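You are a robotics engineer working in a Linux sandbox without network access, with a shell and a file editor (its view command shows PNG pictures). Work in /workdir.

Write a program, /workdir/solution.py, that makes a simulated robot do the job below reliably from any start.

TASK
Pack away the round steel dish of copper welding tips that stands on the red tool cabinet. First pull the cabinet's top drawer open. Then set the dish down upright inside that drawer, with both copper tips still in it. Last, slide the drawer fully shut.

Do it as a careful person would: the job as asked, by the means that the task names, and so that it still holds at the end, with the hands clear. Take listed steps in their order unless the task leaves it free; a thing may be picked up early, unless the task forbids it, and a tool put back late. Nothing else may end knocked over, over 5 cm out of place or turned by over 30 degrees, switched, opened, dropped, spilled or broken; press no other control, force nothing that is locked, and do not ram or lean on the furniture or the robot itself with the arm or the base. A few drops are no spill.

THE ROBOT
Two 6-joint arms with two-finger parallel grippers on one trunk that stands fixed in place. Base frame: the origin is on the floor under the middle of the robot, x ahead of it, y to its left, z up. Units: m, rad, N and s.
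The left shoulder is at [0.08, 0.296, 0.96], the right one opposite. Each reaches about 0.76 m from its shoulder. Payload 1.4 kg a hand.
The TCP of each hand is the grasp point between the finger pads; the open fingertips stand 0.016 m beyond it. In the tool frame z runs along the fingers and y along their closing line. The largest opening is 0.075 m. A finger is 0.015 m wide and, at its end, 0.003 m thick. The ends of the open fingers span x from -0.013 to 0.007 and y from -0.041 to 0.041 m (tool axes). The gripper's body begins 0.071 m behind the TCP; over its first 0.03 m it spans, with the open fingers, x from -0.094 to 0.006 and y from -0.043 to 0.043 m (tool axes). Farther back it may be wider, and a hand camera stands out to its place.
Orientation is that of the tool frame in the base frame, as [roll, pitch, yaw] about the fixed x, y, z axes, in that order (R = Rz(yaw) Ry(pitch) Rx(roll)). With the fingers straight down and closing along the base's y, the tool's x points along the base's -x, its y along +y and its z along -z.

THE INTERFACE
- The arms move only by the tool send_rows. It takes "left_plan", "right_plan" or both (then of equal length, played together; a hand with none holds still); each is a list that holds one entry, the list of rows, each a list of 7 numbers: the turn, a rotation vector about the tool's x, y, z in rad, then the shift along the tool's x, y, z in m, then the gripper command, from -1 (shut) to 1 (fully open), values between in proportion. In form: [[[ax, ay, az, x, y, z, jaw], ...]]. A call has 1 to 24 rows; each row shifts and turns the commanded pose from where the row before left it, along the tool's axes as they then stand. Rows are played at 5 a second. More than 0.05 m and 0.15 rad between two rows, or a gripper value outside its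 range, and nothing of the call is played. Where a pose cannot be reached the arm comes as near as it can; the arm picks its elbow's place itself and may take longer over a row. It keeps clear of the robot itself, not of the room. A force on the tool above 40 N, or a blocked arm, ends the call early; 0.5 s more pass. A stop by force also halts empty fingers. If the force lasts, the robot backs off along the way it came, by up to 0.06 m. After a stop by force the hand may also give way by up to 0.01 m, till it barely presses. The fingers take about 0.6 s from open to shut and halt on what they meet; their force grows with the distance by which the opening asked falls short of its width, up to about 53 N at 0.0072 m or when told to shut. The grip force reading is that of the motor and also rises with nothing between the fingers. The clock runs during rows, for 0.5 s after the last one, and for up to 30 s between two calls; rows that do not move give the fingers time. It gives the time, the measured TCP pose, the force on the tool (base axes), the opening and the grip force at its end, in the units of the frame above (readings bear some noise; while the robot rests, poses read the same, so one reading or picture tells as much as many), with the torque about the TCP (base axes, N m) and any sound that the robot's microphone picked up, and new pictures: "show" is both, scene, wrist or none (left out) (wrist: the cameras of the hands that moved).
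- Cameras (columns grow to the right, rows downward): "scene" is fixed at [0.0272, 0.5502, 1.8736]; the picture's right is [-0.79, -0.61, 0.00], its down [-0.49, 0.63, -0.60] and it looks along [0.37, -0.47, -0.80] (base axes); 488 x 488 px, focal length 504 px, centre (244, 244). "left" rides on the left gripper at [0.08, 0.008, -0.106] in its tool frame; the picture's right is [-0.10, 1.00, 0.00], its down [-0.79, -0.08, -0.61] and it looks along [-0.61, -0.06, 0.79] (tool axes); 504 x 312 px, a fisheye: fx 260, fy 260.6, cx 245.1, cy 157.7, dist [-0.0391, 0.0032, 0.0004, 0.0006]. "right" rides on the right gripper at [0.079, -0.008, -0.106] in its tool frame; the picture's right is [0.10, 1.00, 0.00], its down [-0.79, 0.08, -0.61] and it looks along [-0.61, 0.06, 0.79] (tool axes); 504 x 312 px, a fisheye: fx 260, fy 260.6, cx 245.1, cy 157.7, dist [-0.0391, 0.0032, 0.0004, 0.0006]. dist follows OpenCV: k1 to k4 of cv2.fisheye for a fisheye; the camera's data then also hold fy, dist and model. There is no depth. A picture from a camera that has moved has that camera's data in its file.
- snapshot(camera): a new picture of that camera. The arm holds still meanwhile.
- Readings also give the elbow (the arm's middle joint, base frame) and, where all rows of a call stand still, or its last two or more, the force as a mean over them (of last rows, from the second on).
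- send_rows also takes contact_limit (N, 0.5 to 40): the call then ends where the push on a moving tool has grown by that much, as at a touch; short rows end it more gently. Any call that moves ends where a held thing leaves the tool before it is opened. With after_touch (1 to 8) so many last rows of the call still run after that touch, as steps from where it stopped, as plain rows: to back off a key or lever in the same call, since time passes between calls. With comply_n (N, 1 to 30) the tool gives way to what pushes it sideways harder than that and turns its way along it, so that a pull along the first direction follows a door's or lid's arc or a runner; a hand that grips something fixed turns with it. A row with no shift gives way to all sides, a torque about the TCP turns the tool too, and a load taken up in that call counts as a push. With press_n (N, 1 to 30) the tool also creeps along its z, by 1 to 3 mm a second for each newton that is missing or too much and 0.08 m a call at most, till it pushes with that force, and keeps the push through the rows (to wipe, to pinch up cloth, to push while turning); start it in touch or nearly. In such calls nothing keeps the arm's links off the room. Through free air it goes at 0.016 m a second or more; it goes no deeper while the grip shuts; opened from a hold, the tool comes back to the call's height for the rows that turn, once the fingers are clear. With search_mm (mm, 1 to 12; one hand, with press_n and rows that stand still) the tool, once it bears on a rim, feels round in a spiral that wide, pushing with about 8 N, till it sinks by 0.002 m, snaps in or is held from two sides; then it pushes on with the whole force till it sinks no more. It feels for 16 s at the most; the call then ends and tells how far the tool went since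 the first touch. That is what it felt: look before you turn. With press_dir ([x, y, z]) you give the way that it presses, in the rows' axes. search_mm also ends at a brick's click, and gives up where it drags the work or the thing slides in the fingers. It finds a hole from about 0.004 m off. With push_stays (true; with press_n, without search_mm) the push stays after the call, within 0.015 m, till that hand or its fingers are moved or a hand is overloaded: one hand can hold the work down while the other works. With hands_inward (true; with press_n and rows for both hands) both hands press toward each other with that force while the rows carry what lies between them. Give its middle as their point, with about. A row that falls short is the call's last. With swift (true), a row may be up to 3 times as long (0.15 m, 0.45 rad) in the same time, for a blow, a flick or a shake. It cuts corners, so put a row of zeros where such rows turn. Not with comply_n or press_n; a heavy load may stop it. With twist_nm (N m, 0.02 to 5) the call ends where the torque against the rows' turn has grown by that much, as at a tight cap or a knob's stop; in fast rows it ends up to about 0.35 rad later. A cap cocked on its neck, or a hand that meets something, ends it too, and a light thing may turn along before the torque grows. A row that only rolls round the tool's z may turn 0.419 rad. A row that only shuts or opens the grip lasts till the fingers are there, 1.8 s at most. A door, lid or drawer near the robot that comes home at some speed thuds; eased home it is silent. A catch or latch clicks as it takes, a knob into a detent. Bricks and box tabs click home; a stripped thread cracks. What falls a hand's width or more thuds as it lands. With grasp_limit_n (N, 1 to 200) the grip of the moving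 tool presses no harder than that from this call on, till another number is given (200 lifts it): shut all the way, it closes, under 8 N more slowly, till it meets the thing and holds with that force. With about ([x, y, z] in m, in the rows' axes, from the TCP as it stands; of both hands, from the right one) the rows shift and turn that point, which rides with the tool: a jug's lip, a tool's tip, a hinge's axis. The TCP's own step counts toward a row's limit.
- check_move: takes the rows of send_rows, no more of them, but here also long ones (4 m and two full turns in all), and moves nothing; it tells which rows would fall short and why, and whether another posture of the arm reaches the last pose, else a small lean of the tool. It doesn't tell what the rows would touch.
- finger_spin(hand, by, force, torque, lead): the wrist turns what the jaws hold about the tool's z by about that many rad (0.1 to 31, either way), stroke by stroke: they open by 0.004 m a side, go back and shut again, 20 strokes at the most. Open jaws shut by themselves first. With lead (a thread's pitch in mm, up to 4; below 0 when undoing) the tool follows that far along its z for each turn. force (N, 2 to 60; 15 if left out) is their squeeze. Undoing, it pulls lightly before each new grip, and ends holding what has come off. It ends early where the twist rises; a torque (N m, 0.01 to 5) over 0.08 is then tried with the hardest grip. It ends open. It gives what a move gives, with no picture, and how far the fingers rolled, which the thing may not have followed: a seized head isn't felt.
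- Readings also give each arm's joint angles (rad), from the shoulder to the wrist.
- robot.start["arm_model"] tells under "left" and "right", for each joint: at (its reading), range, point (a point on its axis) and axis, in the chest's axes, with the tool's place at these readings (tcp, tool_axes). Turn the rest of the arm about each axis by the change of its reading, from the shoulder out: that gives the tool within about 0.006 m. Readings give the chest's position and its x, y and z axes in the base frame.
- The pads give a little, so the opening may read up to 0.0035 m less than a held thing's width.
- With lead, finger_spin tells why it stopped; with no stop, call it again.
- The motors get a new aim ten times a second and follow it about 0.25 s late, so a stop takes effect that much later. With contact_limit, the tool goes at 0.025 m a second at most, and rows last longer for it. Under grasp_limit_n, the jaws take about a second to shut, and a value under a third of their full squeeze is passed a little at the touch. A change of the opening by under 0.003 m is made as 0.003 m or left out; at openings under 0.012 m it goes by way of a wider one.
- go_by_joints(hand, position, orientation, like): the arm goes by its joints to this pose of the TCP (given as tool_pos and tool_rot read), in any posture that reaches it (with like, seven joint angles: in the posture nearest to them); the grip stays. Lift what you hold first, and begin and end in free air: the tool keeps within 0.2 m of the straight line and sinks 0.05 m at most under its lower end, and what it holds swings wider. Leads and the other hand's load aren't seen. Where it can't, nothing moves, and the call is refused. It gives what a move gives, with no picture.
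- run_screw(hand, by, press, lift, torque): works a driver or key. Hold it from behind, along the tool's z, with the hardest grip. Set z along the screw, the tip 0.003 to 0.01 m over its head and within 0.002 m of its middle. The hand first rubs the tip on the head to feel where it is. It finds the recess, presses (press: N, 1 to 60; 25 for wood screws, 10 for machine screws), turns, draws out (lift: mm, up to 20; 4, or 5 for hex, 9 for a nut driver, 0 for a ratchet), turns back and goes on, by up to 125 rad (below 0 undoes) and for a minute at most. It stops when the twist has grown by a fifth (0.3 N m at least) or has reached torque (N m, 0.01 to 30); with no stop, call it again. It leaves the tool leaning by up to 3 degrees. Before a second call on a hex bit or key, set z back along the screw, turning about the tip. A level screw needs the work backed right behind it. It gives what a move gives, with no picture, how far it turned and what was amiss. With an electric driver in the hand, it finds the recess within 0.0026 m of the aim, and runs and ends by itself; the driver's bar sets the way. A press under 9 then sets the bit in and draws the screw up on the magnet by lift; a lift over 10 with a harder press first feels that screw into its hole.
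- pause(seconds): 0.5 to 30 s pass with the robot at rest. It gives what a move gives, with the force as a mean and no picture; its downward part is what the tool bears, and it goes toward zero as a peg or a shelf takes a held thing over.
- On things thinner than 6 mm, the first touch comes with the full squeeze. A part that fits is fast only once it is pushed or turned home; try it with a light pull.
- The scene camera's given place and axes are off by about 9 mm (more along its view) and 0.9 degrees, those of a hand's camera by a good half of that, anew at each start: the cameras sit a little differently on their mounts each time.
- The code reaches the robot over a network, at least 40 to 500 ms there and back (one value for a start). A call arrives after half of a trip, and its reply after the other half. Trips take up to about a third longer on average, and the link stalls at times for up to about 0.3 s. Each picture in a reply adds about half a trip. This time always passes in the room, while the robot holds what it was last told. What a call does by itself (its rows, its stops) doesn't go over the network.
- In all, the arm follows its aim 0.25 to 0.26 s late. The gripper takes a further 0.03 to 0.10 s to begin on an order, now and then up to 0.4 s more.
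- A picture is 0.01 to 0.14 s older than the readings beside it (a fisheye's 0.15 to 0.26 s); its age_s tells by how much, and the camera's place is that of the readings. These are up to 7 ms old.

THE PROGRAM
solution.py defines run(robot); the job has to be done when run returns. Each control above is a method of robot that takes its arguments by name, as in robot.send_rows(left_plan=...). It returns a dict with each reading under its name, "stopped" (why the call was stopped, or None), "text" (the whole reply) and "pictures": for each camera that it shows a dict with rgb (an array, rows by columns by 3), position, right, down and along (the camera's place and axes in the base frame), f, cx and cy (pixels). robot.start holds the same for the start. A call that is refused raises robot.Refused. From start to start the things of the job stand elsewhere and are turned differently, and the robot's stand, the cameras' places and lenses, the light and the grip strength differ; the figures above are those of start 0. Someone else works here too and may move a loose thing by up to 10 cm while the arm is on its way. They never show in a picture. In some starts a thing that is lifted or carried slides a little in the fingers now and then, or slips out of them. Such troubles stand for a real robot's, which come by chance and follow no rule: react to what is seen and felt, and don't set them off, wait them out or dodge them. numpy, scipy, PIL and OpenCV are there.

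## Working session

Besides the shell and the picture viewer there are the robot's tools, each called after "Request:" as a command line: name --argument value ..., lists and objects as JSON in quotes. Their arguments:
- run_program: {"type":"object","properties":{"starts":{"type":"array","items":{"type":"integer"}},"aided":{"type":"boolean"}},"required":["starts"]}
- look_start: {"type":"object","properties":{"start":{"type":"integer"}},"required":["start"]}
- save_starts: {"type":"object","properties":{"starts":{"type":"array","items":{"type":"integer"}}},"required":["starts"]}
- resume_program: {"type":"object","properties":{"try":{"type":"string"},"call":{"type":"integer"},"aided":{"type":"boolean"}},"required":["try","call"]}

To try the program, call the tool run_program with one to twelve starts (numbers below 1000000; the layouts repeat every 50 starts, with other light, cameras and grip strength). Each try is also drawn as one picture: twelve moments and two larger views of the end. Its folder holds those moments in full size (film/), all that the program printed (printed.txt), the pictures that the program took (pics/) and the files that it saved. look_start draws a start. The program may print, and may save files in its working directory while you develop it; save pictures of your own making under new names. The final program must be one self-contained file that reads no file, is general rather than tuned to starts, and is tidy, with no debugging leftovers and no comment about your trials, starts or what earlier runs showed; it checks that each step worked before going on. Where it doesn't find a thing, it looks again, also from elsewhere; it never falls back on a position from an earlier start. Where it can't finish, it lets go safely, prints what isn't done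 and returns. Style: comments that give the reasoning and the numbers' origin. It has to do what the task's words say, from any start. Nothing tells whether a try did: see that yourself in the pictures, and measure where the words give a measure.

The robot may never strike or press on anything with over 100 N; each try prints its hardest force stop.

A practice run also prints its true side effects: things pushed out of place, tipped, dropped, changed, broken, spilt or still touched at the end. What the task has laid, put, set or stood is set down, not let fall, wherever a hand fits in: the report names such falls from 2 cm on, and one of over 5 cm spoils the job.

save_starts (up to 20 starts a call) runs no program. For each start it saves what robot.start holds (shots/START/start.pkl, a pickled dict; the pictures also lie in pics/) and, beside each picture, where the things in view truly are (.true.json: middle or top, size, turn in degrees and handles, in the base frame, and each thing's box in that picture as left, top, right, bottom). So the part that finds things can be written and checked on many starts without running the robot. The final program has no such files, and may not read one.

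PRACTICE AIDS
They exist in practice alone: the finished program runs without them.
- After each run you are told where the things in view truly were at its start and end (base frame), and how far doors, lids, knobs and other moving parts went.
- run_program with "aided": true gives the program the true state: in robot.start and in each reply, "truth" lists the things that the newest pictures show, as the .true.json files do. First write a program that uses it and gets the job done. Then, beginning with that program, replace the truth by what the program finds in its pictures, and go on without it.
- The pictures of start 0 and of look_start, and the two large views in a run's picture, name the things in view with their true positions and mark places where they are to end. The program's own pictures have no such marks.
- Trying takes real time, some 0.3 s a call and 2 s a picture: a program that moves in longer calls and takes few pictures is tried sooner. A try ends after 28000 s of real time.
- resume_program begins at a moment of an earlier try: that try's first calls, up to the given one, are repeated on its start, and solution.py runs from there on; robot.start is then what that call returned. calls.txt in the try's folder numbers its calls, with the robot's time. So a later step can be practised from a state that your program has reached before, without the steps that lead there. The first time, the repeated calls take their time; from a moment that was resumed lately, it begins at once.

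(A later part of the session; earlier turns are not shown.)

```bash
cd /workdir && cat src/p3_arm.py
```

```text
# ---------------------------------------------------------------------------------------------
# Moving an arm
# ---------------------------------------------------------------------------------------------

# Link sizes and joint ranges, from robot.start["arm_model"]. The six joints are counted as: swing,
# shoulder, elbow (0 = stretched), wrist pitch, wrist yaw (0 = straight) and roll.
SHOULDER_OFFSET, UPPER_ARM, FOREARM, WRIST_LINK = 0.020, 0.264, 0.2522, 0.074
FOREARM_CRANK = 0.2402
WRIST_IN_TOOL = np.array([-0.044, 0, -0.1665])
JOINT_LOW = np.array([-2.58, -1.535, 0, -1.535, -1.535, -2.059])
JOINT_HIGH = np.array([2.58, 2.059, 2.814, 1.535, 1.535, 2.059])


def slack(joints):
    """About how far (m) the tool could be off this posture before a joint meets its limit."""
    elbow = joints[..., 2]
    to_stretched = np.sign(elbow) * (UPPER_ARM + FOREARM) * (1 - np.cos(elbow / 2))
    to_limit = np.minimum(joints - JOINT_LOW, JOINT_HIGH - joints).min(-1)
    return np.minimum(to_stretched, 0.1 * to_limit)


def straight_path(start, end, count):
    """Poses in `count` equal steps from the start to the end, or to each of a stack of ends."""
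    share = np.linspace(0, 1, count + 1)
    twist = np.multiply.outer(share, turn_of(start[:3, :3].T @ end[..., :3, :3]))
    return pose(start[:3, :3] @ turn(twist), start[:3, 3] + np.multiply.outer(share, (end - start)[..., :3, 3]))


def gripper_balls(opening):
    """Balls (x, y, z, radius in tool axes) that cover fingers, gripper body, motor and camera."""
    balls = [[-0.044, 0, -0.130, 0.036], [0.040, 0, -0.125, 0.010], [0.086, 0, -0.113, 0.020]]
    for side in (-1, 1):
        balls += [[x, side * (opening / 2 + y), z, radius] for x, y, z, radius in (
            (-0.003, 0.001, 0.010, 0.006), (-0.008, 0.002, -0.012, 0.009), (-0.010, 0.008, -0.045, 0.017),
            (-0.042, 0.004, -0.046, 0.012))]
        balls += [[x, side * 0.030, -0.086, 0.022] for x in (-0.014, -0.074)]
    return np.array(balls)


class Arm:
    """One arm with its camera. Poses are true ones in the cabinet's frame, as far as known."""

    def __init__(self, robot, side):
        self.robot, self.side = robot, side
        self.cabinet = pose()           # the base frame stands in till the cabinet is found
        joint_points = np.array(robot.start["arm_model"][side]["point"]) + robot.start["chest position"]
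        self.foot = np.r_[joint_points[0, :2], joint_points[1, 2]]
        self.jaw = 1.0
        self.error = np.zeros(6)        # turn and shift from the read pose to the true one
        self.take(robot.start)
        view = View(robot.start["pictures"][side])
        self.given_mount = inverse(self.read) @ view.pose
        self.finger_edges = []
        self.learn_mount(view)

    def take(self, reply):
        self.reply = reply
        rotation = Rotation.from_euler("xyz", reply[f"{self.side}_tool_rot"]).as_matrix()
        self.read = inverse(self.cabinet) @ pose(rotation, reply[f"{self.side}_tool_pos"])
        self.force = np.array(reply[f"{self.side}_contact_force"]) @ self.cabinet[:3, :3]
        self.opening, self.squeeze = reply[f"{self.side}_width"], reply[f"{self.side}_gripper_force"]

    def work_at(self, cabinet):
        self.cabinet = cabinet
        self.take(self.reply)

    @property
    def tool(self):
        return nudged(self.read, self.error, self.read[:3, 3])

    def joints(self, tool):
        """Closed-form inverse kinematics, elbow up. Out of reach shows as a negative elbow."""
        read = self.cabinet @ pose(turn(-self.error[:3]) @ tool[..., :3, :3], tool[..., :3, 3] - self.error[3:])
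        x, z = read[..., :3, 0], read[..., :3, 2]
        wrist = read[..., :3, 3] + read[..., :3, :3] @ WRIST_IN_TOOL - self.foot
        out = unit(wrist * [1, 1, 0])
        link = (np.arctan2((z * out).sum(-1), z[..., 2]) + 0.6) % (2 * np.pi) - 0.6    # from straight up
        far = (wrist * out).sum(-1) - SHOULDER_OFFSET - WRIST_LINK * np.sin(link)
        high = wrist[..., 2] - WRIST_LINK * np.cos(link)
        cosine = (far ** 2 + high ** 2 - UPPER_ARM ** 2 - FOREARM ** 2) / (2 * UPPER_ARM * FOREARM)
        elbow = np.arccos(np.clip(cosine, -1, 1)) - np.arccosh(np.maximum(cosine, 1))
        shoulder = np.arctan2(far, high) - np.arctan2(FOREARM * np.sin(elbow), UPPER_ARM + FOREARM * np.cos(elbow))
        unrolled_x = np.cos(link)[..., None] * out - np.sin(link)[..., None] * UP
        return np.stack([np.arctan2(out[..., 1], out[..., 0]), shoulder, elbow,
                         link - shoulder - elbow - FOREARM_CRANK,
                         np.arcsin(np.clip((z * np.cross(UP, out)).sum(-1), -1, 1)),
                         np.arctan2((x * np.cross(z, unrolled_x)).sum(-1), (x * unrolled_x).sum(-1))], -1)

    def skeleton(self, joints):
        """For a stack of postures: the tool poses, and centres and radii of balls on the links."""
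        swing, shoulder, elbow, pitch, yaw, roll = joints.T[..., None]
        out = (np.cos(swing) * U + np.sin(swing) * V) @ self.cabinet[:3, :3]

        def leaning(angle):
            return np.sin(angle) * out + np.cos(angle) * UP

        link = shoulder + elbow + pitch + FOREARM_CRANK
        start = self.shoulder + SHOULDER_OFFSET * out
        bend = start + UPPER_ARM * leaning(shoulder)
        end = bend + FOREARM * leaning(shoulder + elbow)
        wrist = end + WRIST_LINK * leaning(link)
        unrolled_x = leaning(link + np.pi / 2)
        z = np.cos(yaw) * leaning(link) + np.sin(yaw) * np.cross(UP, out)
        x = np.cos(roll) * unrolled_x + np.sin(roll) * np.cross(z, unrolled_x)
        rotation = np.stack([x, np.cross(z, x), z], -1)
        tool = pose(turn(self.error[:3]) @ rotation, wrist - rotation @ WRIST_IN_TOOL + self.error[3:])
        centres = [(start + bend) / 2, bend, (2 * bend + end) / 3, (bend + 2 * end) / 3, end, wrist,
                   wrist - 0.06 * unrolled_x]
        return tool, np.stack(centres, 1), np.array([0.045, 0.06, 0.06, 0.05, 0.042, 0.04, 0.04])

    @property
    def shoulder(self):
        return transform(inverse(self.cabinet), [self.foot])[0]

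    def balls(self, joints, opening):
        tool, centres, radii = self.skeleton(joints)
        gripper = gripper_balls(opening)
        return np.concatenate([centres, transform(tool, gripper[:, :3])], 1), np.r_[radii, gripper[:, 3]]

    def play(self, path, **options):
        """Make the steps between the path's poses. False if the robot cut them short."""
        steps = inverse(path[:-1]) @ path[1:]
        moves = np.c_[turn_of(steps[:, :3, :3]), steps[:, :3, 3], np.full(len(steps), self.jaw)]
        # The robot shifts along the axes that it reads, not along the true ones.
        read_axes = turn(-self.error[:3]) @ path[:-1, :3, :3]
        moves[:, 3:6] = (np.diff(path[:, :3, 3], axis=0)[:, None] @ read_axes)[:, 0]
        for first in range(0, len(moves), 24):
            self.take(self.robot.send_rows(**{f"{self.side}_plan": [moves[first:first + 24].tolist()]}, **options))
            if self.reply["stopped"] or "out of reach" in self.reply["text"]:
                return False
        return True

    def wait(self, rows=1, **options):
        return self.play(np.array([self.tool] * (rows + 1)), **options)

    def set_opening(self, opening, **options):
        self.jaw = float(np.clip(2 * opening / FULL_OPENING - 1, -1, 1))
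        return self.wait(**options)

    def line(self, target, step=0.015, **options):
        """Go straight to the target, by at most `step` a row (5 rows a second)."""
        move = inverse(self.tool) @ target
        length = max(np.linalg.norm(move[:3, 3]), 0.25 * np.linalg.norm(turn_of(move[:3, :3])))
        return self.play(straight_path(self.tool, target, int(length / step) + 1), **options)

    def settle(self, target, tolerance, step=0.015):
        """Joint friction leaves the tool up to 2 cm short: send what is missing till it is there."""
        for _ in range(6):
            if distance(self.tool, target) < tolerance or np.linalg.norm(self.force) > 22:      # beyond friction
                break
            self.line(target, step)
            if self.reply["stopped"]:
                break
        return distance(self.tool, target) < 2 * tolerance

    def lift(self, height):
        """Rise by the shoulder joint alone, which needs no spare reach and drags nothing along."""
        for sag in (0.02, 0, 0, 0):     # the arm gives by 2 to 4 cm before a load leaves the ground
            missing = height - self.tool[2, 3]
            if missing > 0.005:
                joints = self.joints(self.tool)
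                joints[1] -= (missing + sag) / np.linalg.norm(self.tool[:3, 3] - self.shoulder)
                self.line(self.skeleton(joints[None])[0][0], 0.01)

    def swing(self, postures):
        """Go through the postures joint by joint, at up to 0.035 m and 0.13 rad a row."""
        postures = [self.joints(self.tool), *postures]
        fine = self.skeleton(np.vstack([np.linspace(a, b, 300) for a, b in zip(postures, postures[1:])]))[0]
        steps = inverse(fine[:-1]) @ fine[1:]
        rows = np.r_[0, np.cumsum(np.maximum(np.linalg.norm(steps[:, :3, 3], axis=1) / 0.035,
                                             np.linalg.norm(turn_of(steps[:, :3, :3]), axis=1) / 0.12))]
        return self.play(fine[np.searchsorted(rows, np.linspace(0, rows[-1], int(rows[-1]) + 2))])

    def learn_mount(self, view):
        """The fingers stay put in the picture while the background changes, so pictures add up."""
        self.finger_edges.append(view.edge_directions())
        self.mount = fit_camera_mount(view, np.mean(self.finger_edges, axis=0), self.given_mount)

    def snapshot(self):
        """A picture from this hand, posed in the cabinet's frame and with the gripper left out."""
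        self.wait()         # the picture is up to 0.26 s old: the arm must have been still that long
        view = View(self.robot.snapshot(camera=self.side)["pictures"][self.side])
        if self.opening > FULL_OPENING - 0.001:
            self.learn_mount(view)
        view.pose = self.tool @ self.mount
        hide_gripper(view, self.tool, self.opening)
        return view

    def locate(self, view, opened):
        """Correct the hand's pose by the cabinet's edges in its picture. False if too few show."""
        if fit_to_cabinet(view, opened, self.tool[:3, 3], np.r_[[0.04] * 3, [0.012] * 3], [40, 25, 12, 6, 3]) < 30:
            view.pose = self.tool @ self.mount
            return False
        tool = view.pose @ inverse(self.mount)
        self.error = np.r_[turn_of(tool[:3, :3] @ self.read[:3, :3].T), (tool - self.read)[:3, 3]]
        return True


# ---------------------------------------------------------------------------------------------
# Planning
# ---------------------------------------------------------------------------------------------

def box_distance(points, boxes):
    """Distance from each point to the nearest box; negative inside."""
    beyond = np.maximum(boxes[:, 0] - points[..., None, :], points[..., None, :] - boxes[:, 1])
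    return (np.linalg.norm(np.maximum(beyond, 0), axis=-1) + np.minimum(beyond.max(-1), 0)).min(-1)


class Room:
    """What the arms have to keep clear of."""

    def __init__(self, cabinet, arms):
        self.cabinet, self.arms = cabinet, arms
        self.opened = 0.0
        self.loose = {}         # boxes round the loose things, by name

    def boxes(self, opened, without):
        width = (-PANEL_HALF_WIDTH, PANEL_HALF_WIDTH)
        out = (FRONT - opened, FRONT)
        boxes = [box((FRONT, BACK), (-0.42, 0.42), (0, MAT_Z)),     # with room for its side handle
                 box((FRONT, FRONT + LIP_WIDTH), (-HALF_WIDTH, HALF_WIDTH), (0, LIP_Z)),
                 box((PULL_FRONT, FRONT), width, (0, PULL_TOP - DRAWER_PITCH)),
                 box(out, width, (PANEL_BOTTOM, DRAWER_FLOOR)),
                 box((FRONT, PANEL_BACK), width, (PANEL_BOTTOM, PANEL_TOP)) - opened * U]
        for side in (-1, 1):
            boxes += [box(out, (side * DRAWER_HALF_WIDTH, side * PANEL_HALF_WIDTH), (PANEL_BOTTOM, PANEL_TOP)),
                      box((-0.02, 1), (side * 0.47, side * 2), (0, 2))]     # other furniture stands alongside
        named = {"pull": box((PULL_FRONT, FRONT), width, (PULL_BOTTOM, PULL_TOP)) - opened * U, **self.loose}
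        return np.array(boxes + [outline for name, outline in named.items() if name != without])

    def gaps(self, arm, joints, opening=FULL_OPENING, opened=None, without=None):
        """For each posture and each ball of the arm, the distance to the nearest other thing."""
        centres, radii = arm.balls(joints, opening)
        gap = np.minimum(box_distance(centres, self.boxes(self.opened if opened is None else opened, without)),
                         box_distance(transform(self.cabinet, centres), np.array([BEAM, MAST])))
        for other in self.arms:
            if other is not arm:
                others, other_radii = other.balls(other.joints(other.tool)[None], FULL_OPENING)
                apart = np.linalg.norm(centres[:, :, None] - others[0], axis=-1) - other_radii
                gap = np.minimum(gap, apart.min(-1) - 0.02)     # either pose may be off
        return gap - radii

    def strain(self, arm, tools, ease=0.025, **setting):
        """How poor each tool pose is: 0 if `ease` within reach and 4 cm clear of everything, and
        infinite if out of reach or in contact."""
        joints = arm.joints(tools)
        spare = slack(joints)
        cost = np.where(spare > 0.004, 4 * (1 - ramp(spare, 0, ease)) ** 2, np.inf)
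        reached = np.isfinite(cost)
        if reached.any():
            gaps = self.gaps(arm, joints[reached], **setting)
            cost[reached] += np.where(gaps.min(1) > 0, ((1 - ramp(gaps, 0, 0.04)) ** 3).sum(1), np.inf)
        return cost

    def way(self, arm, target):
        """Postures for the shortest way to the target that keeps 4 cm from everything, or as much
        as its two ends leave: directly or by one other posture."""
        start, end = arm.joints(arm.tool), arm.joints(target)
        random = np.random.default_rng(0)
        detours = random.normal(size=(400, 6)) * random.uniform(0, 0.6, (400, 1))
        vias = np.clip(start + (end - start) * random.uniform(size=(400, 1)) + detours, JOINT_LOW + 0.15, JOINT_HIGH - 0.15)
        vias[0] = (start + end) / 2
        ways = np.concatenate([np.linspace(start, vias, 16), np.linspace(vias, end, 16)])
        gaps = np.array([self.gaps(arm, postures).min(1) for postures in ways])
        length = np.linalg.norm(vias - start, axis=1) + np.linalg.norm(end - vias, axis=1)
        best = np.argmin(length * (1 + 5 * (np.maximum(1 - gaps / 0.04, 0) ** 2).mean(0))
                         - 100 * np.minimum(gaps.min(0), 0.04))
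        if gaps[:, best].min() < min(0.01, gaps[0, 0], gaps[-1, 0]) - 0.003:
            raise Trouble(f"the {arm.side} arm has no free way")
        return [vias[best], end]

    def travel(self, arm, target):
        """Move an empty hand. A way that grazes a joint's limit is cut short and planned anew."""
        for _ in range(3):
            if arm.swing(self.way(arm, target)):
                return
            if arm.reply["stopped"]:
                raise Trouble(f"the {arm.side} arm met something on its way")
        if distance(arm.tool, target) > 0.03:
            raise Trouble(f"the {arm.side} arm does not get where it is sent")

    def free_travel(self):
        """How far the drawer can come out before its front meets the robot's own beam."""
        pulls = np.arange(0, 0.375, 0.002)
        front = level_grid(FRONT - pulls, np.linspace(-PANEL_HALF_WIDTH, PANEL_HALF_WIDTH, 64), PANEL_BOTTOM)
        blocked = box_distance(transform(self.cabinet, front), BEAM[None]).min(1) < 0
        return pulls[blocked.argmax()] if blocked.any() else pulls[-1]


def axes_from(fingers, closing):
    closing = unit(closing - fingers * (fingers * closing).sum(-1, keepdims=True))
    return np.stack([np.cross(closing, fingers), closing, fingers], -1)


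def wall_grips(azimuth, slant, roll, lean):
    """Tool poses, in the dish's frame, that pinch its wall at that azimuth. `slant` swings the
    fingers along the wall, `lean` lays them flatter than the wall, `roll` picks the camera's side."""
    outward = np.c_[np.cos(azimuth), np.sin(azimuth), 0 * azimuth]
    flare, slant = (WALL_FLARE + lean)[:, None], slant[:, None]
    down = -np.sin(flare) * outward - np.cos(flare) * UP
    normal = np.cos(flare) * outward - np.sin(flare) * UP
    along = np.cross(UP, outward)
    fingers = np.cos(slant) * down + np.sin(slant) * along
    # The pads' middle lies 8 mm beside the TCP; it goes square to the wall, or shutting would twist the dish.
    # The fingertips end just over the copper tips' height; a leaning pinch rides up as it shuts.
    position = 0.068 * outward + 0.008 * roll[:, None] * along + (0.035 - 0.005 * lean[:, None]) * UP
    return pose(axes_from(fingers, roll[:, None] * normal), position)


def hovering(tool):
    """From a pose on the dish's wall to one where even wide open fingers are clear over its rim."""
    return shifted(backed_off(tool, 0.06), 0.07 * (1 + tool[..., 2, 2, None]) * UP + 0.012 * UP)
```

```bash
cd /workdir && head -c 29000 src/p4_job.py
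```

```text
# ---------------------------------------------------------------------------------------------
# The job
# ---------------------------------------------------------------------------------------------

WANTED_TRAVEL = 0.27        # leaves 5 cm before and behind the dish
LEAST_TRAVEL = 0.185        # the panel, the dish and 1 cm before and behind it
BEAM_MARGIN = 0.018         # three times the doubt in the drawer's free travel
PULL_GRIP_DEPTH = 0.004     # of the TCP; leaves the fingertips 13 mm short of the drawer's front
PINCH_OPENING = 0.028       # round the dish's wall: wider, and the lower fingertip meets the lip
CARRY_Z = MAT_Z + BLOCK_HEIGHT + 0.003      # of the dish's foot: just over the lip and the block
LEAST_SUPPORT = 0.34        # the dish's edges score 0.4 to 0.6, other things' up to 0.3


def holds_pull(arm):
    return 0.018 < arm.opening < 0.033      # it is 0.023 high, more if taken askew


def holds_dish(arm):
    return 0.0012 < arm.opening < 0.014     # 0.002 on its bare wall, 0.007 over its rolled rim


class Job:
    def __init__(self, robot):
        self.robot = robot
        self.arms = [Arm(robot, side) for side in ("left", "right")]
        self.scene_pose = View(robot.start["pictures"]["scene"]).pose
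        self.room = None
        self.puller = None      # the arm that holds the drawer's pull
        self.dish = None        # its pose where it was last seen standing
        self.tips_seen = 0      # in the dish, in that same picture
        self.grip = None        # the pose, in the dish's frame, of the hand that holds it
        self.taken_at = None    # that hand's pose when it took the dish
        self.shut_reading = 0   # what seen_opening makes of the shut drawer
        self.viewpoints = itertools.cycle([None] + [[0.17, v, MAT_Z] for v in (0, 0.15, -0.15)] + [[-0.08, 0, DRAWER_FLOOR]])

    # --- looking ---

    def scene(self):
        view = View(self.robot.snapshot(camera="scene")["pictures"]["scene"])
        view.pose = self.scene_pose
        return view

    def views_of_room(self):
        """The scene camera's view, then those of the hands, raised and panned from side to side."""
        yield View(self.robot.start["pictures"]["scene"])
        for swing, arm in itertools.product((0, 0.6, -0.6), self.arms):
            arm.swing([[heading, -0.3, 1.15, 1.35, 0, 0] for heading in (arm.joints(arm.tool)[0], swing)])
            yield self.scene()
            yield arm.snapshot()

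    def survey(self):
        for view in self.views_of_room():
            cabinet = find_cabinet(view)
            if cabinet is not None:
                break
        else:
            raise Trouble("the red tool cabinet is nowhere to be seen")
        if view.fisheye is None:
            # The camera's own error shifts the beam in the picture, and the nearer cabinet by 0.8 of that.
            cabinet = shifted(cabinet, -0.8 * beam_offset(view, cabinet) * U)
            self.scene_pose = view.pose
        else:
            self.scene_pose = inverse(cabinet) @ self.scene_pose
            view = self.scene()
        for arm in self.arms:
            arm.work_at(cabinet)
        self.room = Room(cabinet, self.arms)
        self.shut_reading = seen_opening(view)
        self.spot_things(view)

    def spot_things(self, view, looseness=0.2):
        """Search the mat and the open drawer for the block and the standing dish. `looseness`
        scales how far the view's own tilt and height may be off."""
        for patch in orange_patches(view, [0.2, 0, MAT_Z + BLOCK_HEIGHT], (0.32, 0.64), 0.004):
            if 0.004 < len(patch) * 0.004 ** 2 < 0.013:      # its top is 0.007 square metres
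                self.room.loose["block"] = np.array([patch.min(0) - BLOCK_HEIGHT * UP, patch.max(0)])
        floors = [standing_poses((FRONT + 0.01, BACK - 0.05), (-0.29, 0.29), MAT_Z)]
        if self.room.opened > 0.1:
            floors.append(standing_poses((PANEL_BACK + 0.06 - self.room.opened, FRONT), (-0.24, 0.24), DRAWER_FLOOR))
        doubt = [0.02 * looseness, 0.02 * looseness, 0.001, 0.004, 0.004, 0.003 * looseness]
        dish, support = max((fit_dish(view, seek_dish(view, poses), doubt) for poses in floors), key=lambda fit: fit[1])
        dish = pose(position=dish[:3, 3])
        if dish[2, 3] > PANEL_TOP and dish[0, 3] < FRONT + FOOT_RADIUS:      # propped up on the lip
            dish, support = fit_swung_dish(view, dish, dish[:3, 3] + FOOT_RADIUS * U)
        self.tips_seen = 0
        if support > LEAST_SUPPORT:
            self.dish = dish
            self.room.loose["dish"] = box((-RIM_RADIUS, RIM_RADIUS), (-RIM_RADIUS, RIM_RADIUS), (0, RIM_Z)) + dish[:3, 3]
        else:
            self.dish = None        # it may be anywhere, so the hands keep over the whole mat
            self.room.loose["dish"] = box((FRONT, BACK), (-HALF_WIDTH, HALF_WIDTH), (MAT_Z, MAT_Z + RIM_Z))

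    def look(self, arm):
        view = arm.snapshot()
        self.spot_things(view, 1 if arm.locate(view, self.room.opened) else 3)
        if self.dish is not None:
            self.tips_seen = count_tips(view, self.dish)

    def look_at(self, point, side):
        """Point a hand at the point from 0.16 m, which puts it in the clear part of its camera's
        picture. It looks down aslant from about that side: from straight above, steel glares."""
        zenith, azimuth, roll = (np.radians(angles)[:, None] for angles in combinations(
            range(20, 66, 15), range(0, 360, 15), range(0, 360, 30)))
        axes = turn(azimuth * UP) @ turn((np.pi - zenith) * V) @ turn(roll * UP)
        tools = backed_off(pose(axes, point), 0.16)
        costs = []
        for arm in self.arms:
            to_camera = unit((tools @ arm.mount)[:, :3, 3] - point)
            costs.append(self.room.strain(arm, tools) + 5 * (arm is self.puller)
                         + 60 * (to_camera[:, 2] - 0.72) ** 2 - 3 * to_camera @ side)
        if np.isfinite(np.min(costs)):
            arm, best = np.unravel_index(np.argmin(costs), np.shape(costs))
            self.move(self.arms[arm], tools[best])
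            self.look(self.arms[arm])

    def find_dish(self):
        """Take the viewpoints in turn, so that one that misleads is not asked twice running."""
        for point in itertools.islice(self.viewpoints, 6):
            if point is None:
                self.park()
                self.spot_things(self.scene())
            else:
                self.look_at(point, -U)
            if self.dish is not None:
                return
        raise Trouble("the dish is nowhere to be seen standing upright")

    # --- getting about ---

    def move(self, arm, target):
        if arm is self.puller:
            self.leave_pull()
        arm.jaw = 1
        self.room.travel(arm, target)

    def park(self):
        """Fold the free arms up over their shoulders, out of the drawer's way and the scene camera's."""
        watched = level_grid(np.linspace(-0.2, 0.25, 5), np.linspace(-0.2, 0.2, 5), MAT_Z).reshape(-1, 3)
        eye = self.scene_pose[:3, 3]
        for arm in self.arms:
            if arm is self.puller:
                continue
            now = arm.joints(arm.tool)
            postures = np.array([[swing, -0.3, 1.65, 0.8, 0, np.clip(now[5], -1.7, 1.7)] for swing in np.linspace(-1.5, 1.5, 31)])
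            centres, radii = arm.balls(postures, FULL_OPENING)
            off_sight = np.linalg.norm(np.cross(centres[:, :, None] - eye, unit(watched - eye)), axis=-1)
            hidden = (off_sight < radii[:, None]).any(1).mean(1)
            tools = arm.skeleton(postures)[0]
            cost = np.minimum(self.room.strain(arm, tools), 100) + 10 * hidden + 0.3 * np.abs(postures[:, 0] - now[0])
            self.move(arm, tools[cost.argmin()])

    # --- the drawer ---

    def plan_pull(self, goal):
        """The arm and the level grip on the pull with which the whole stroke goes most easily."""
        v, yaw, dip, roll = combinations(np.linspace(-0.24, 0.24, 17), np.radians(np.arange(-30, 31, 10)),
                                         np.radians([0, 8]), [-1, 1])
        fingers = np.c_[np.cos(dip) * np.cos(yaw), np.cos(dip) * np.sin(yaw), -np.sin(dip)]
        grips = pose(axes_from(fingers, roll[:, None] * UP), PULL_GRIP_DEPTH * U + v[:, None] * V + PULL_Z * UP)
        costs = []
        for arm in self.arms:
            cost = 3 * yaw ** 2 + 2 * dip + 4 * v ** 2
            for opened, back in itertools.product(np.linspace(self.room.opened, goal, 3), (0, 0.05)):
                tools = backed_off(shifted(grips, -opened * U), back)
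                cost = cost + self.room.strain(arm, tools, opened=opened, without="pull")
            costs.append(cost)
        if not np.isfinite(np.min(costs)):
            raise Trouble("neither hand reaches the drawer's pull over its stroke")
        arm, best = np.unravel_index(np.argmin(costs), np.shape(costs))
        return self.arms[arm], shifted(grips[best], -self.room.opened * U)

    def take_pull(self, goal):
        arm, grip = self.plan_pull(goal)
        self.move(arm, backed_off(grip, 0.075 if self.room.opened < 0.1 else 0.05))
        for _ in range(3):
            if arm.locate(arm.snapshot(), self.room.opened):
                arm.settle(backed_off(grip, 0.04), 0.006)
                arm.locate(arm.snapshot(), self.room.opened)
                arm.settle(grip, 0.004, step=0.005)
                arm.set_opening(0)
                if holds_pull(arm):
                    self.puller = arm
                    return
                arm.set_opening(FULL_OPENING)
            arm.line(backed_off(grip, 0.05))
        raise Trouble("the fingers do not get hold of the drawer's pull")

    def leave_pull(self):
        arm, self.puller = self.puller, None
        arm.set_opening(FULL_OPENING)
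        arm.settle(backed_off(arm.tool, 0.05), 0.008)

    def slide_drawer(self, goal, step, **options):
        arm = self.puller
        shut_at = arm.tool[0, 3] + self.room.opened
        arm.line(shifted(arm.tool, (self.room.opened - goal) * U), step, **options)
        self.room.opened = shut_at - arm.tool[0, 3]

    def open_drawer(self):
        self.survey()
        goal = min(WANTED_TRAVEL, self.room.free_travel() - BEAM_MARGIN)
        if goal < LEAST_TRAVEL:
            raise Trouble(f"the robot's own beam lets the drawer out by {self.room.free_travel():.2f} m only, too little for the dish")
        self.park()
        for _ in range(3):
            self.take_pull(goal)
            self.slide_drawer(goal - 0.02, 0.01)
            self.slide_drawer(goal, 0.003, contact_limit=15)
            seen = seen_opening(self.scene()) - self.shut_reading
            if not holds_pull(self.puller):
                self.room.opened = seen
                self.leave_pull()
            if self.room.opened > LEAST_TRAVEL:
                return
            if self.puller:
                self.leave_pull()
        raise Trouble("the drawer does not come out far enough")

    def shut_drawer(self):
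        for _ in range(3):
            self.park()
            if self.puller is None:
                self.take_pull(0)
            if self.room.opened > 0.02:
                self.slide_drawer(0.015, 0.01)
            self.slide_drawer(-0.015, 0.0015, contact_limit=15)
            clicked = "click" in self.puller.reply["text"]
            self.leave_pull()
            self.park()
            self.room.opened = seen_opening(self.scene()) - self.shut_reading
            if self.room.opened < (0.008 if clicked else 0.003):
                return
        raise Trouble("the drawer does not go home")

    # --- the dish ---

    def plan_set_down(self, arm, grip, lifted):
        """The cost and the dish pose of the easiest place in the drawer, coming from that tool pose."""
        v, yaw = combinations(np.linspace(-0.16, 0.16, 9), np.radians(np.arange(0, 360, 10)))
        middle = (PANEL_BACK - self.room.opened + FRONT) / 2
        dishes = pose(turn(yaw[:, None] * UP), middle * U + v[:, None] * V + DRAWER_FLOOR * UP)
        tools = dishes @ grip
        above = shifted(tools, (CARRY_Z - DRAWER_FLOOR) * UP)
        on_the_way = arm.joints(straight_path(lifted, above, 6))
        cost = (2 * self.room.strain(arm, tools, opening=0.02, without="dish")
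                + self.room.strain(arm, backed_off(tools, 0.04), opening=0.02, without="dish")
                + self.room.strain(arm, above, opening=0, without="dish")
                + 10 * ((1 - ramp(slack(on_the_way[1:]), -0.02, 0.012)) ** 2).sum(0)
                + 0.3 * ((on_the_way[-1] - on_the_way[0])[:, 4:] ** 2).sum(1) + 3 * v ** 2)
        return cost.min(), dishes[cost.argmin()]

    def plan_pick(self, arms, ease):
        """The arm that serves best, and its pose on the dish before and after the fingers shut.

        Slant and lean both add reach. Lean tilts the dish, and from 15 degrees on the tips slide
        about, so it comes last."""
        azimuth, slant, roll, lean = combinations(np.radians(np.arange(0, 360, 7.5)), np.radians(np.arange(-36, 37, 6)),
                                                  [-1, 1], np.radians(np.arange(0, 43, 3)))
        approaches, grips = wall_grips(azimuth, slant, roll, lean), wall_grips(azimuth, slant, roll, 0 * lean)
        tools = self.dish @ approaches
        plans = []
        for arm in arms:
            cost = (self.room.strain(arm, tools, ease, opening=PINCH_OPENING, without="dish")
                    + 6 * slant ** 2 + 5 * lean + 40 * lean ** 2 + (arm is self.puller)
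                    + 0.1 * np.abs(arm.joints(tools) - arm.joints(arm.tool))[:, 4:].sum(1))
            possible = np.isfinite(cost)
            cost[possible] += self.room.strain(arm, hovering(tools[possible]), ease, without="dish") / 2
            for side in (-1, 1):
                for best in np.argsort(np.where(roll == side, cost, np.inf))[:12]:
                    lifted = shifted(tools[best], (CARRY_Z - MAT_Z) * UP)
                    total = cost[best] + self.plan_set_down(arm, grips[best], lifted)[0]
                    plans.append((total, arm, approaches[best], grips[best]))
        total, *plan = min(plans, key=lambda plan: plan[0])
        if not np.isfinite(total):
            raise Trouble("the dish stands out of both hands' reach")
        return plan

    def dish_stays(self, arm, allowed):
        expected = self.dish
        self.look(arm)
        return self.dish is not None and distance(self.dish, expected) < allowed

    def take_dish(self, arm, approach, ease):
        """Close in on the dish, looking anew at each stage, and pinch its wall. False if the dish
        has been moved meanwhile or is missed."""
        self.move(arm, hovering(self.dish @ approach))
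        if not self.dish_stays(arm, 0.05):
            return False
        _, approach, self.grip = self.plan_pick([arm], ease)     # only now is the hand's true reach known
        self.move(arm, hovering(self.dish @ approach))
        for gap, tolerance in ((0.035, 0.005), (0, 0.003)):
            if not self.dish_stays(arm, 0.02):
                return False
            arm.set_opening(PINCH_OPENING)
            if not arm.settle(backed_off(self.dish @ approach, gap), tolerance, step=0.008):
                return False
        # Shut at once, the fingers would jolt the tips over: take the gripper's smallest steps.
        for opening in [*np.linspace(0.0225, 0.004, 7), 0]:
            arm.set_opening(opening)
        if arm.squeeze < 40:        # fingers that halt early stay short of their 50 N unless given a force
            arm.set_opening(0, grasp_limit_n=46)
        self.taken_at = arm.tool
        return holds_dish(arm)

    def watch_grip(self, arm):
        """Measure anew how the hand sits on the dish and where the hand is. False if no dish
        is felt and seen in it."""
        if not holds_dish(arm):
            return False
        view = arm.snapshot()
        dish, support = fit_swung_dish(view, arm.tool @ inverse(self.grip), arm.tool[:3, 3])
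        if support < LEAST_SUPPORT:
            return False
        self.grip = inverse(dish) @ arm.tool
        view.hide(transform(dish, ring(RIM_RADIUS, RIM_Z, 24)[0]), 4)
        arm.locate(view, self.room.opened)
        return True

    def hold_dish_at(self, arm, place):
        """Bring the dish there, once more if it slides askew in the fingers. False if that fails."""
        for _ in range(3):
            arm.line(place @ self.grip)
            arrived = holds_dish(arm) and arm.settle(place @ self.grip, 0.008)
            if not self.watch_grip(arm):
                return False
            if arrived and (arm.tool @ inverse(self.grip))[2, 2] > np.cos(np.radians(5)):
                break
        return arrived

    def carry_dish(self, arm):
        """Lift the dish, carry it low and level, and stand it in the drawer. False if that fails."""
        arm.lift(CARRY_Z + self.grip[2, 3])
        if not self.watch_grip(arm) or self.grip[2, 3] > RIM_Z + 0.01:      # only 6 mm of finger on the wall
            return False
        cost, place = self.plan_set_down(arm, self.grip, arm.tool)
        stops = (shifted(place, height * UP) for height in (CARRY_Z - DRAWER_FLOOR, 0.08, 0.02))
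        if not (np.isfinite(cost) and all(self.hold_dish_at(arm, stop) for stop in stops)):
            return False
        self.touch_down(arm, (place @ self.grip)[2, 3])
        return True

    def put_dish_back(self, arm):
        if holds_dish(arm):
            arm.lift(CARRY_Z + self.grip[2, 3])
            arm.settle(shifted(self.taken_at, 0.02 * UP), 0.008)
            if distance(arm.tool, self.taken_at) > 0.06:
                raise Trouble("the hand keeps hold of the dish, as it gets to no place to stand it on")
            self.touch_down(arm, self.taken_at[2, 3])

    @staticmethod
    def touch_down(arm, height):
        """Sink in small steps till the hand is just under that height or the dish holds it up."""
        aim = arm.tool[2, 3]
        while arm.tool[2, 3] > height - 0.003 and arm.tool[2, 3] - aim < 0.025 and arm.force[2] < 10 and holds_dish(arm):
            step = max((arm.tool[2, 3] - height) / 2, 0.004)
            arm.line(shifted(arm.tool, -step * UP), 0.005)
            aim -= step

    @staticmethod
    def leave_dish(arm):
        arm.set_opening(PINCH_OPENING)
        arm.settle(hovering(arm.tool), 0.012)
        arm.set_opening(FULL_OPENING, grasp_limit_n=200)

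    def stow_dish(self):
        for attempt in range(8):
            if self.dish is None:
                self.find_dish()
            if self.dish[2, 3] < PANEL_TOP:
                self.check_tips()
                return
            ease = 0.012 + 0.005 * attempt      # a miss may have been for want of reach
            arm, approach, _ = self.plan_pick(self.arms, ease)
            if self.take_dish(arm, approach, ease) and not self.carry_dish(arm):
                self.put_dish_back(arm)
            if arm.jaw < 1:
                self.leave_dish(arm)
                self.look(arm)
        raise Trouble("the dish keeps getting away")

    def check_tips(self):
        """Glare or the near wall can hide a tip, so look from other sides before giving it up."""
        place = self.dish[:3, 3]
        for side in (U, -V, V):
            if self.tips_seen < 2:
                self.look_at(place, side)
        if self.tips_seen < 2:
            raise Trouble("fewer than two copper tips show in the dish")

    def let_go(self):
        """Leave everything standing safely, with the hands clear."""
        for arm in self.arms:
            if arm is self.puller:
                self.leave_pull()
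            elif arm.jaw < 1:
                self.put_dish_back(arm)
                self.leave_dish(arm)


def run(robot):
    job = Job(robot)
    steps = [("pull the top drawer open", job.open_drawer),
             ("set the dish down in it with both tips", job.stow_dish),
             ("slide the drawer shut", job.shut_drawer)]
    for number, (_, step) in enumerate(steps):
        try:
            step()
        except (Trouble, robot.Refused) as trouble:
            print(f"Not done: {'; '.join(name for name, _ in steps[number:])} ({trouble}).")
            try:
                job.let_go()
            except (Trouble, robot.Refused) as further:
                print(f"The hands are not clear: {further}.")
            return
    print("Done: the dish stands in the shut top drawer with both tips in it.")
```

```bash
cd /workdir && tail -c +29001 src/p4_job.py; cat src/p9_debug.py
```

```text
# ======== debug tail (development only) ========
import pickle as _pk, functools as _ft
np.set_printoptions(precision=1, suppress=True, linewidth=220)
_V=[]
def _mm(x): return np.round(np.asarray(x)*1e3).astype(int)
def _wrap(owner,name,after):
    f=getattr(owner,name) if owner else globals()[name]
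    @_ft.wraps(f)
    def g(*a,**k):
        r=f(*a,**k);after(r,*a,**k);return r
    if owner: setattr(owner,name,g)
    else: globals()[name]=g
def _play(r,a,path,**k):
    print('   . %s t%.0f'%(a.side[0],a.reply['time']),'d',_mm((path[-1]-path[0])[:3,3]),'at',_mm(a.tool[:3,3]),'F',np.round(a.force).astype(int),'w%.1f g%.0f'%(a.opening*1e3,a.reply[a.side+'_gripper_force']),'sl',_mm(slack(a.joints(a.tool))),[l.replace(" hand out of reach, approached as far as the arm can"," SHORT")[:110] for l in a.reply['text'].split('\n') if not l.startswith(('left_','right_','left j','right j','chest','time','stops so'))] or '')
_wrap(Arm,'play',_play)
def _vi(r,v,p): v.n=len(_V);v.pic=p;v.fits=[];v.op=None;v.truth=_T[0];_V.append(v)
_T=[None]
_wrap(View,'__init__',_vi)
def _fc(r,v,op,*a): v.op=op;v.agree=r
_wrap(None,'fit_to_cabinet',_fc)
def _sn(v,a): v.side=a.side;v.mount=a.mount;v.read=a.read;v.pose0=v.pose;v.opening=a.opening;v.err=a.error
_wrap(Arm,'snapshot',_sn)
_wrap(Arm,'locate',lambda r,a,v,op,*x,**k:print('locate #%d'%v.n,a.side,r,v.agree,'rot',np.degrees(a.error[:3]),'pos',_mm(a.error[3:]),'mount',(a.mount-a.given_mount)[:3,3]*1e3))
def _fd(r,v,g,*a,**k): v.fits.append(r);print('fit_dish #%d'%v.n,_mm(r[0][:3,3]),'tilt',np.degrees(r[0][:2,2]),'support %.2f'%r[1])
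_wrap(None,'fit_dish',_fd)
def _gs(g):
    o=unit(g[:3,3]*[1,1,0]);y=g[:3,1]*np.sign(g[:3,1]@o);t=np.cross(UP,o)
    return 'r%.1f z%.1f az%.0f flare%.1f twist%.1f slant%.1f roll%d'%(g[:3,3]@o*1e3,g[2,3]*1e3,np.degrees(np.arctan2(o[1],o[0])),-np.degrees(np.arcsin(y[2])),np.degrees(np.arcsin(y@t)),np.degrees(np.arcsin(g[:3,2]@t)),np.sign(g[:3,1]@o))
_wrap(Job,'plan_pick',lambda r,*a,**k:print('plan_pick',r and (r[0].side,_gs(r[1]))))
_wrap(Job,'watch_grip',lambda r,j,*a,**k:print('held',_gs(j.grip) if r else 'NOTHING'))
def _td(r,a,h):
    if _T[0]: _T[0]=['x'];print('RELEASE');a.robot.snapshot(camera=a.side)
_wrap(Job,'touch_down',_td);Job.touch_down=staticmethod(Job.touch_down)
_wrap(Job,'plan_pull',lambda r,j,g:print('plan_pull',g,r[0].side,_mm(r[1][:3,3]),'z',r[1][:3,2]*100,'y',r[1][2,1].round()))
_wrap(Job,'slide_drawer',lambda r,j,*g,**k:print('slid',g,r,round(j.room.opened,4)))
_wrap(None,'seen_opening',lambda r,v:print('seen_opening #%d %.3f'%(v.n,r)))
_wrap(None,'count_tips',lambda r,v,d:print('tips#%d:%d'%(v.n,r)))
_run=run
class _Spy:
    def __init__(s,r): s.r=r;s.start=r.start;s.Refused=r.Refused;s.C=None;s.tr(r.start)
    def __getattr__(s,n): return getattr(s.r,n)
    def snapshot(s,**k): o=s.r.snapshot(**k);s.tr(o);return o
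    def tr(s,o):
        t=o.get('truth')
        if not t: return
        t=t['things'] if isinstance(t,dict) else t;out=[]
        for x in t:
            if x['name']=='top tool cabinet drawer':
                out.append('open %.4f'%x['now'])
                if s.C is None: a=unit(-np.array(x['axis']));s.C=pose(np.c_[a,np.cross(UP,a),UP],np.array(x['handles'][0])*[1,1,0])
        for x in t:
            if x['name'] in('steel parts dish','new contact tip'): out.append('%s %s %s'%(x['name'][-4:],_mm(transform(inverse(s.C),[x['centre']])[0]),x['tilt']))
        if out!=_T[0]: print('TRUTH',*out)
        _T[0]=out
def run(robot):
    import builtins;f=open('log.txt','w')
    def p(*a):
        builtins.print(*a,file=f,flush=True)
        if str(a[0]).startswith(('Done','Not','Could')): builtins.print(*a)
    globals()['print']=p
    try: _run(_Spy(robot))
    finally: _pk.dump([{k:(x.astype(np.uint8) if k=='usable' else x) for k,x in v.__dict__.items() if k!='rgb'} for v in _V],open('views.pkl','wb'))
```

```bash
cd /workdir && cat t15.py t14.py sm.py lg.sh; ls runs | tail -30
```

```text
from vis import *
for d in sorted(sum((glob.glob('runs/%s*'%r) for r in sys.argv[1:]),[])):
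    o=[]
    for v in views(d[5:]):
        if v.fits and v.fisheye is not None and v.opening>.02:
            old,s=max(v.fits,key=lambda f:f[1])
            if s<.34: continue
            z0=MAT_Z if old[2,3]>.92 else DRAWER_FLOOR;p=old[:3,3];ray=(v.pose[:3,3]-p-.03*UP);ray/=ray[2]
            a,b,c=combinations(np.arange(-.016,.017,.002),np.arange(-.016,.017,.002),np.arange(-.024,.025,.003))
            g=seek_dish(v,pose(position=p+np.c_[a,b,0*a]+(c+z0-p[2])[:,None]*ray))
            new,s2=fit_dish(v,g,[.02,.02,.001,.004,.004,.004])
            o.append('%+d>%+d(%+d)'%((p[2]-z0)*1e3,(new[2,3]-z0)*1e3,(s2-s)*100))
    print(d[-3:],*o)
from vis import *
import re
exec(open('src/p3_arm.py').read())
for d in sorted(sum((glob.glob('runs/%s*'%r) for r in sys.argv[1:]),[])):
    s=int(d.split('start')[1]);x=pickle.load(open(d+'/views.pkl','rb'))[3];v=View(x['pic']);C=find_cabinet(v);b=beam_offset(v,C);T=cabT(s)
    C2=shifted(C,-.8*b*U);L=open(d+'/log.txt').read();e=re.findall(r'locate #\d+ (\w)\w+ True.*?pos (\[.*?\])',L)
    print(s,'err',((C-T)[:2,3]*1e3).round(),'yaw%.1f'%np.degrees(turn_of(C[:3,:3]@T[:3,:3].T)[2]),'beam %d'%(b*1e3),'free',*[int(Room(c,[]).free_travel()*1e3) for c in (T,C,C2)],'arm',e[1][1],[x[1] for x in e if x[0]!=e[0][0]][:1])
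# short summary of runs: python3 sm.py first last
import sys,glob,re
for r in range(int(sys.argv[1]),int(sys.argv[-1])+1):
    for d in glob.glob('runs/%03d_*'%r):
        L=open(d+'/log.txt').read().split('\n');print('==',d[5:],len(open(d+'/calls.txt').readlines()),'calls')
        o=[]
        for l in L:
            if l.startswith('plan_pick'): o.append('\n PICK '+re.sub(r"r\d+\.\d z\S+ |twist\S+ |[(',)]|\.0",'',l[10:]))
            elif l.startswith('held'): o.append('held('+' '.join(x for x in l.split() if x[0] in 'zfs' ).replace('lare','').replace('lant','')+')')
            elif l.startswith('seen_op'): o.append('so'+l.split()[-1])
            elif l.startswith('locate') and 'False' in l: o.append('LOCFAIL'+l.split()[1])
            elif l.startswith('fit_dish') and .3<float(l.split()[-1])<.4: o.append('sup'+l.split()[1]+':'+l.split()[-1])
            elif l.startswith('tips') and l.endswith('2') or 'click' in l and 'as much' in l: pass
            elif l.startswith(('Done','Not','Could','tips')): o.append(l[:4] if l[0]=='D' else l)
            elif "['" in l: o.append(re.sub(r"stopped in row \d+ \(\w+ hand\): (the )?|heard: |'",'',' '.join(l.split()[1:3])+l[l.index("['"):]).replace('force on the tool','F')[:48])
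        print('',*o)
        if any('TRUTH' in l for l in L): print('  tilts',[re.search(r'dish \[.*?\] (\d+)',l)[1] for l in L if l.startswith('TRUTH') and re.search(r'dish \[[^\]]*\] [1-9]',l)],[l[18:] for l in L if l.count(' tip ')==2][-1])
# sh lg.sh run from_t to_t : compact log
awk -v a=$2 -v b=$3 '/^   \./{t=substr($3,2)+0} t>=a&&t<=b' runs/$1*/log.txt | grep -v 'support 0.[01]\|support 0.2[0-7]' | sed 's/mount.*//; s/  */ /g; s/stopped in row [0-9]* ([a-z]* hand)://' | cut -c1-${4:-120}
024_start107
024_start110
024_start112
024_start114
024_start120
025_start107
026_start112
027_start107
027_start110
027_start117
027_start119
027_start132
027_start143
028_start143
029_start143
030_start143
031_start121
031_start122
031_start123
031_start124
031_start125
031_start126
031_start127
031_start128
031_start129
031_start130
031_start131
031_start133
032_start127
033_start133
```

```bash
cd /workdir && python3 t14.py 024 027 031; cat vis.py
```

```text
102 err [-1. -0.] yaw0.5 beam 0 free 374 374 374 arm [  2  -9 -11] ['[-7  1 -2]']
104 err [ 5. -2.] yaw0.3 beam 2 free 374 374 374 arm [-3 -2 -9] ['[ 3  1 -1]']
106 err [ 40. -52.] yaw-0.6 beam 10 free 332 374 374 arm [-19 -53  -8] ['[-14 -29  17]']
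107 err [ 6. 10.] yaw-0.5 beam 4 free 280 290 284 arm [ 0 15 -1] ['[ 12  -1 -17]']
110 err [ 23. -13.] yaw0.1 beam 28 free 374 374 374 arm [-10  -1  -5] ['[-15  -6   0]']
112 err [11.  7.] yaw-0.8 beam 12 free 374 374 374 arm [ 13  -2 -27] ['[2 4 2]']
114 err [-18. -12.] yaw0.5 beam -25 free 374 374 374 arm [-13  -9   0] ['[ -8   0 -10]']
120 err [13.  3.] yaw-0.4 beam 16 free 230 250 232 arm [ 12   0 -24] ['[  1   3 -12]']
107 err [ 6. 10.] yaw-0.5 beam 4 free 280 290 284 arm [-2 16 -1] ['[  5   3 -20]']
110 err [ 23. -13.] yaw0.1 beam 28 free 374 374 374 arm [-10   1  -5] ['[-16  -6   4]']
117 err [21. 16.] yaw-0.1 beam 28 free 374 374 374 arm [  3  -4 -13] ['[12 13 -1]']
119 err [-14.   6.] yaw0.8 beam -9 free 332 310 322 arm [  9   5 -21] ['[ 0 12 -9]']
132 err [-14.  34.] yaw-0.2 beam -15 free 230 212 230 arm [ 23  29 -13] ['[24 23  7]']
143 err [ 9. -0.] yaw-0.3 beam 2 free 374 374 374 arm [ -1 -11  -4] ['[ 4 -2  4]']
121 err [-11. -44.] yaw0.4 beam -25 free 280 264 294 arm [-25 -27  -2] ['[-22  -5  11]']
122 err [ 33. -42.] yaw-0.1 beam 28 free 280 326 294 arm [-24 -43 -21] ['[-28 -30  -5]']
123 err [ -3. -32.] yaw0.4 beam -11 free 280 276 290 arm [-20 -21  -9] ['[-15 -16 -10]']
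124 err [ 26. -10.] yaw-0.7 beam 0 free 230 268 268 arm [ 18 -20 -20] ['[ 13 -15  -6]']
125 err [0. 8.] yaw-0.1 beam -3 free 280 280 286 arm [ 7 12 -4] ['[ 8 -5  1]']
126 err [-19. -13.] yaw1.5 beam -21 free 280 250 276 arm [-21   6   7] ['[-11   1  -5]']
127 err [-10.  -8.] yaw0.8 beam -17 free 280 264 286 arm [0 6 0] ['[-4 -2 -1]']
128 err [ 16. -23.] yaw-0.2 beam 16 free 230 254 236 arm [-21  -5   4] ['[-15 -11   4]']
129 err [-2. 10.] yaw-0.3 beam -3 free 374 374 374 arm [-1 20  2] ['[ 9  4 -2]']
130 err [-19.   6.] yaw0.0 beam -7 free 332 304 314 arm [-8 18 -5] ['[-7 10 -8]']
131 err [-14.  13.] yaw0.7 beam 0 free 230 210 210 arm [-12  35  10] ['[-2 16  1]']
133 err [ -4. -13.] yaw-0.1 beam -3 free 280 276 280 arm [ -7  -8 -16] ['[-12  -4   6]']
import time,sys,pickle,glob
from dev import start,cabT,truth,mont,loadpic
exec(open('src/p1_base.py').read()+open('src/p2_vision.py').read())
np.set_printoptions(precision=1,suppress=True,linewidth=200)
def draw(v,op=0,dish=None,z=1.,gam=.7,txt=''):
    im=(255*(v.rgb[:,:,::-1]/255)**gam*(.6+.4*v.usable[...,None])).astype(np.uint8);im=cv2.resize(im,None,fx=z,fy=z,interpolation=cv2.INTER_CUBIC)
    def dots(P,c):
        if len(P):
          for q in v.project(P): cv2.circle(im,tuple(np.clip((q+.5)*z,-9,9999).astype(int).tolist()),1,c,-1)
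    if op is not None: dots(paint_edges(v,op)[0],(255,0,0));dots(match_paint_edges(v,op,2)[0],(0,255,0))
    if dish is not None: dots(transform(dish,ring(RIM_RADIUS,RIM_Z,48)[0]),(0,255,255));dots(transform(dish,ring(BOWL_RADIUS,BOWL_Z,24)[0]),(255,255,0))
    cv2.putText(im,txt,(3,14),0,.5,(0,255,255),1)
    return im
def views(r):
    out=[]
    for d in pickle.load(open(sorted(glob.glob('runs/'+r+'*'))[-1]+'/views.pkl','rb')):
        v=View(d['pic']);v.__dict__.update(d);v.usable=v.usable.astype(np.float32);out.append(v)
    return out
def sheet(ims,n,f='pics/z.png'):
    h=max(i.shape[0] for i in ims);w=max(i.shape[1] for i in ims)
    mont([cv2.copyMakeBorder(i,0,h-i.shape[0],0,w-i.shape[1],0) for i in ims],n,f)
if __name__=='__main__':
    Vs=views(sys.argv[1]);z=float(sys.argv[3]);sel=[Vs[int(a)] for a in sys.argv[4:]] or Vs[3:];mixed=len({v.fisheye is None for v in sel})>1
    sheet([draw(v,v.op,max(v.fits,key=lambda f:f[1])[0] if v.fits else None,z*(312/488 if mixed and v.fisheye is None else 1),txt='#%d'%v.n) for v in sel],int(sys.argv[2]))
```

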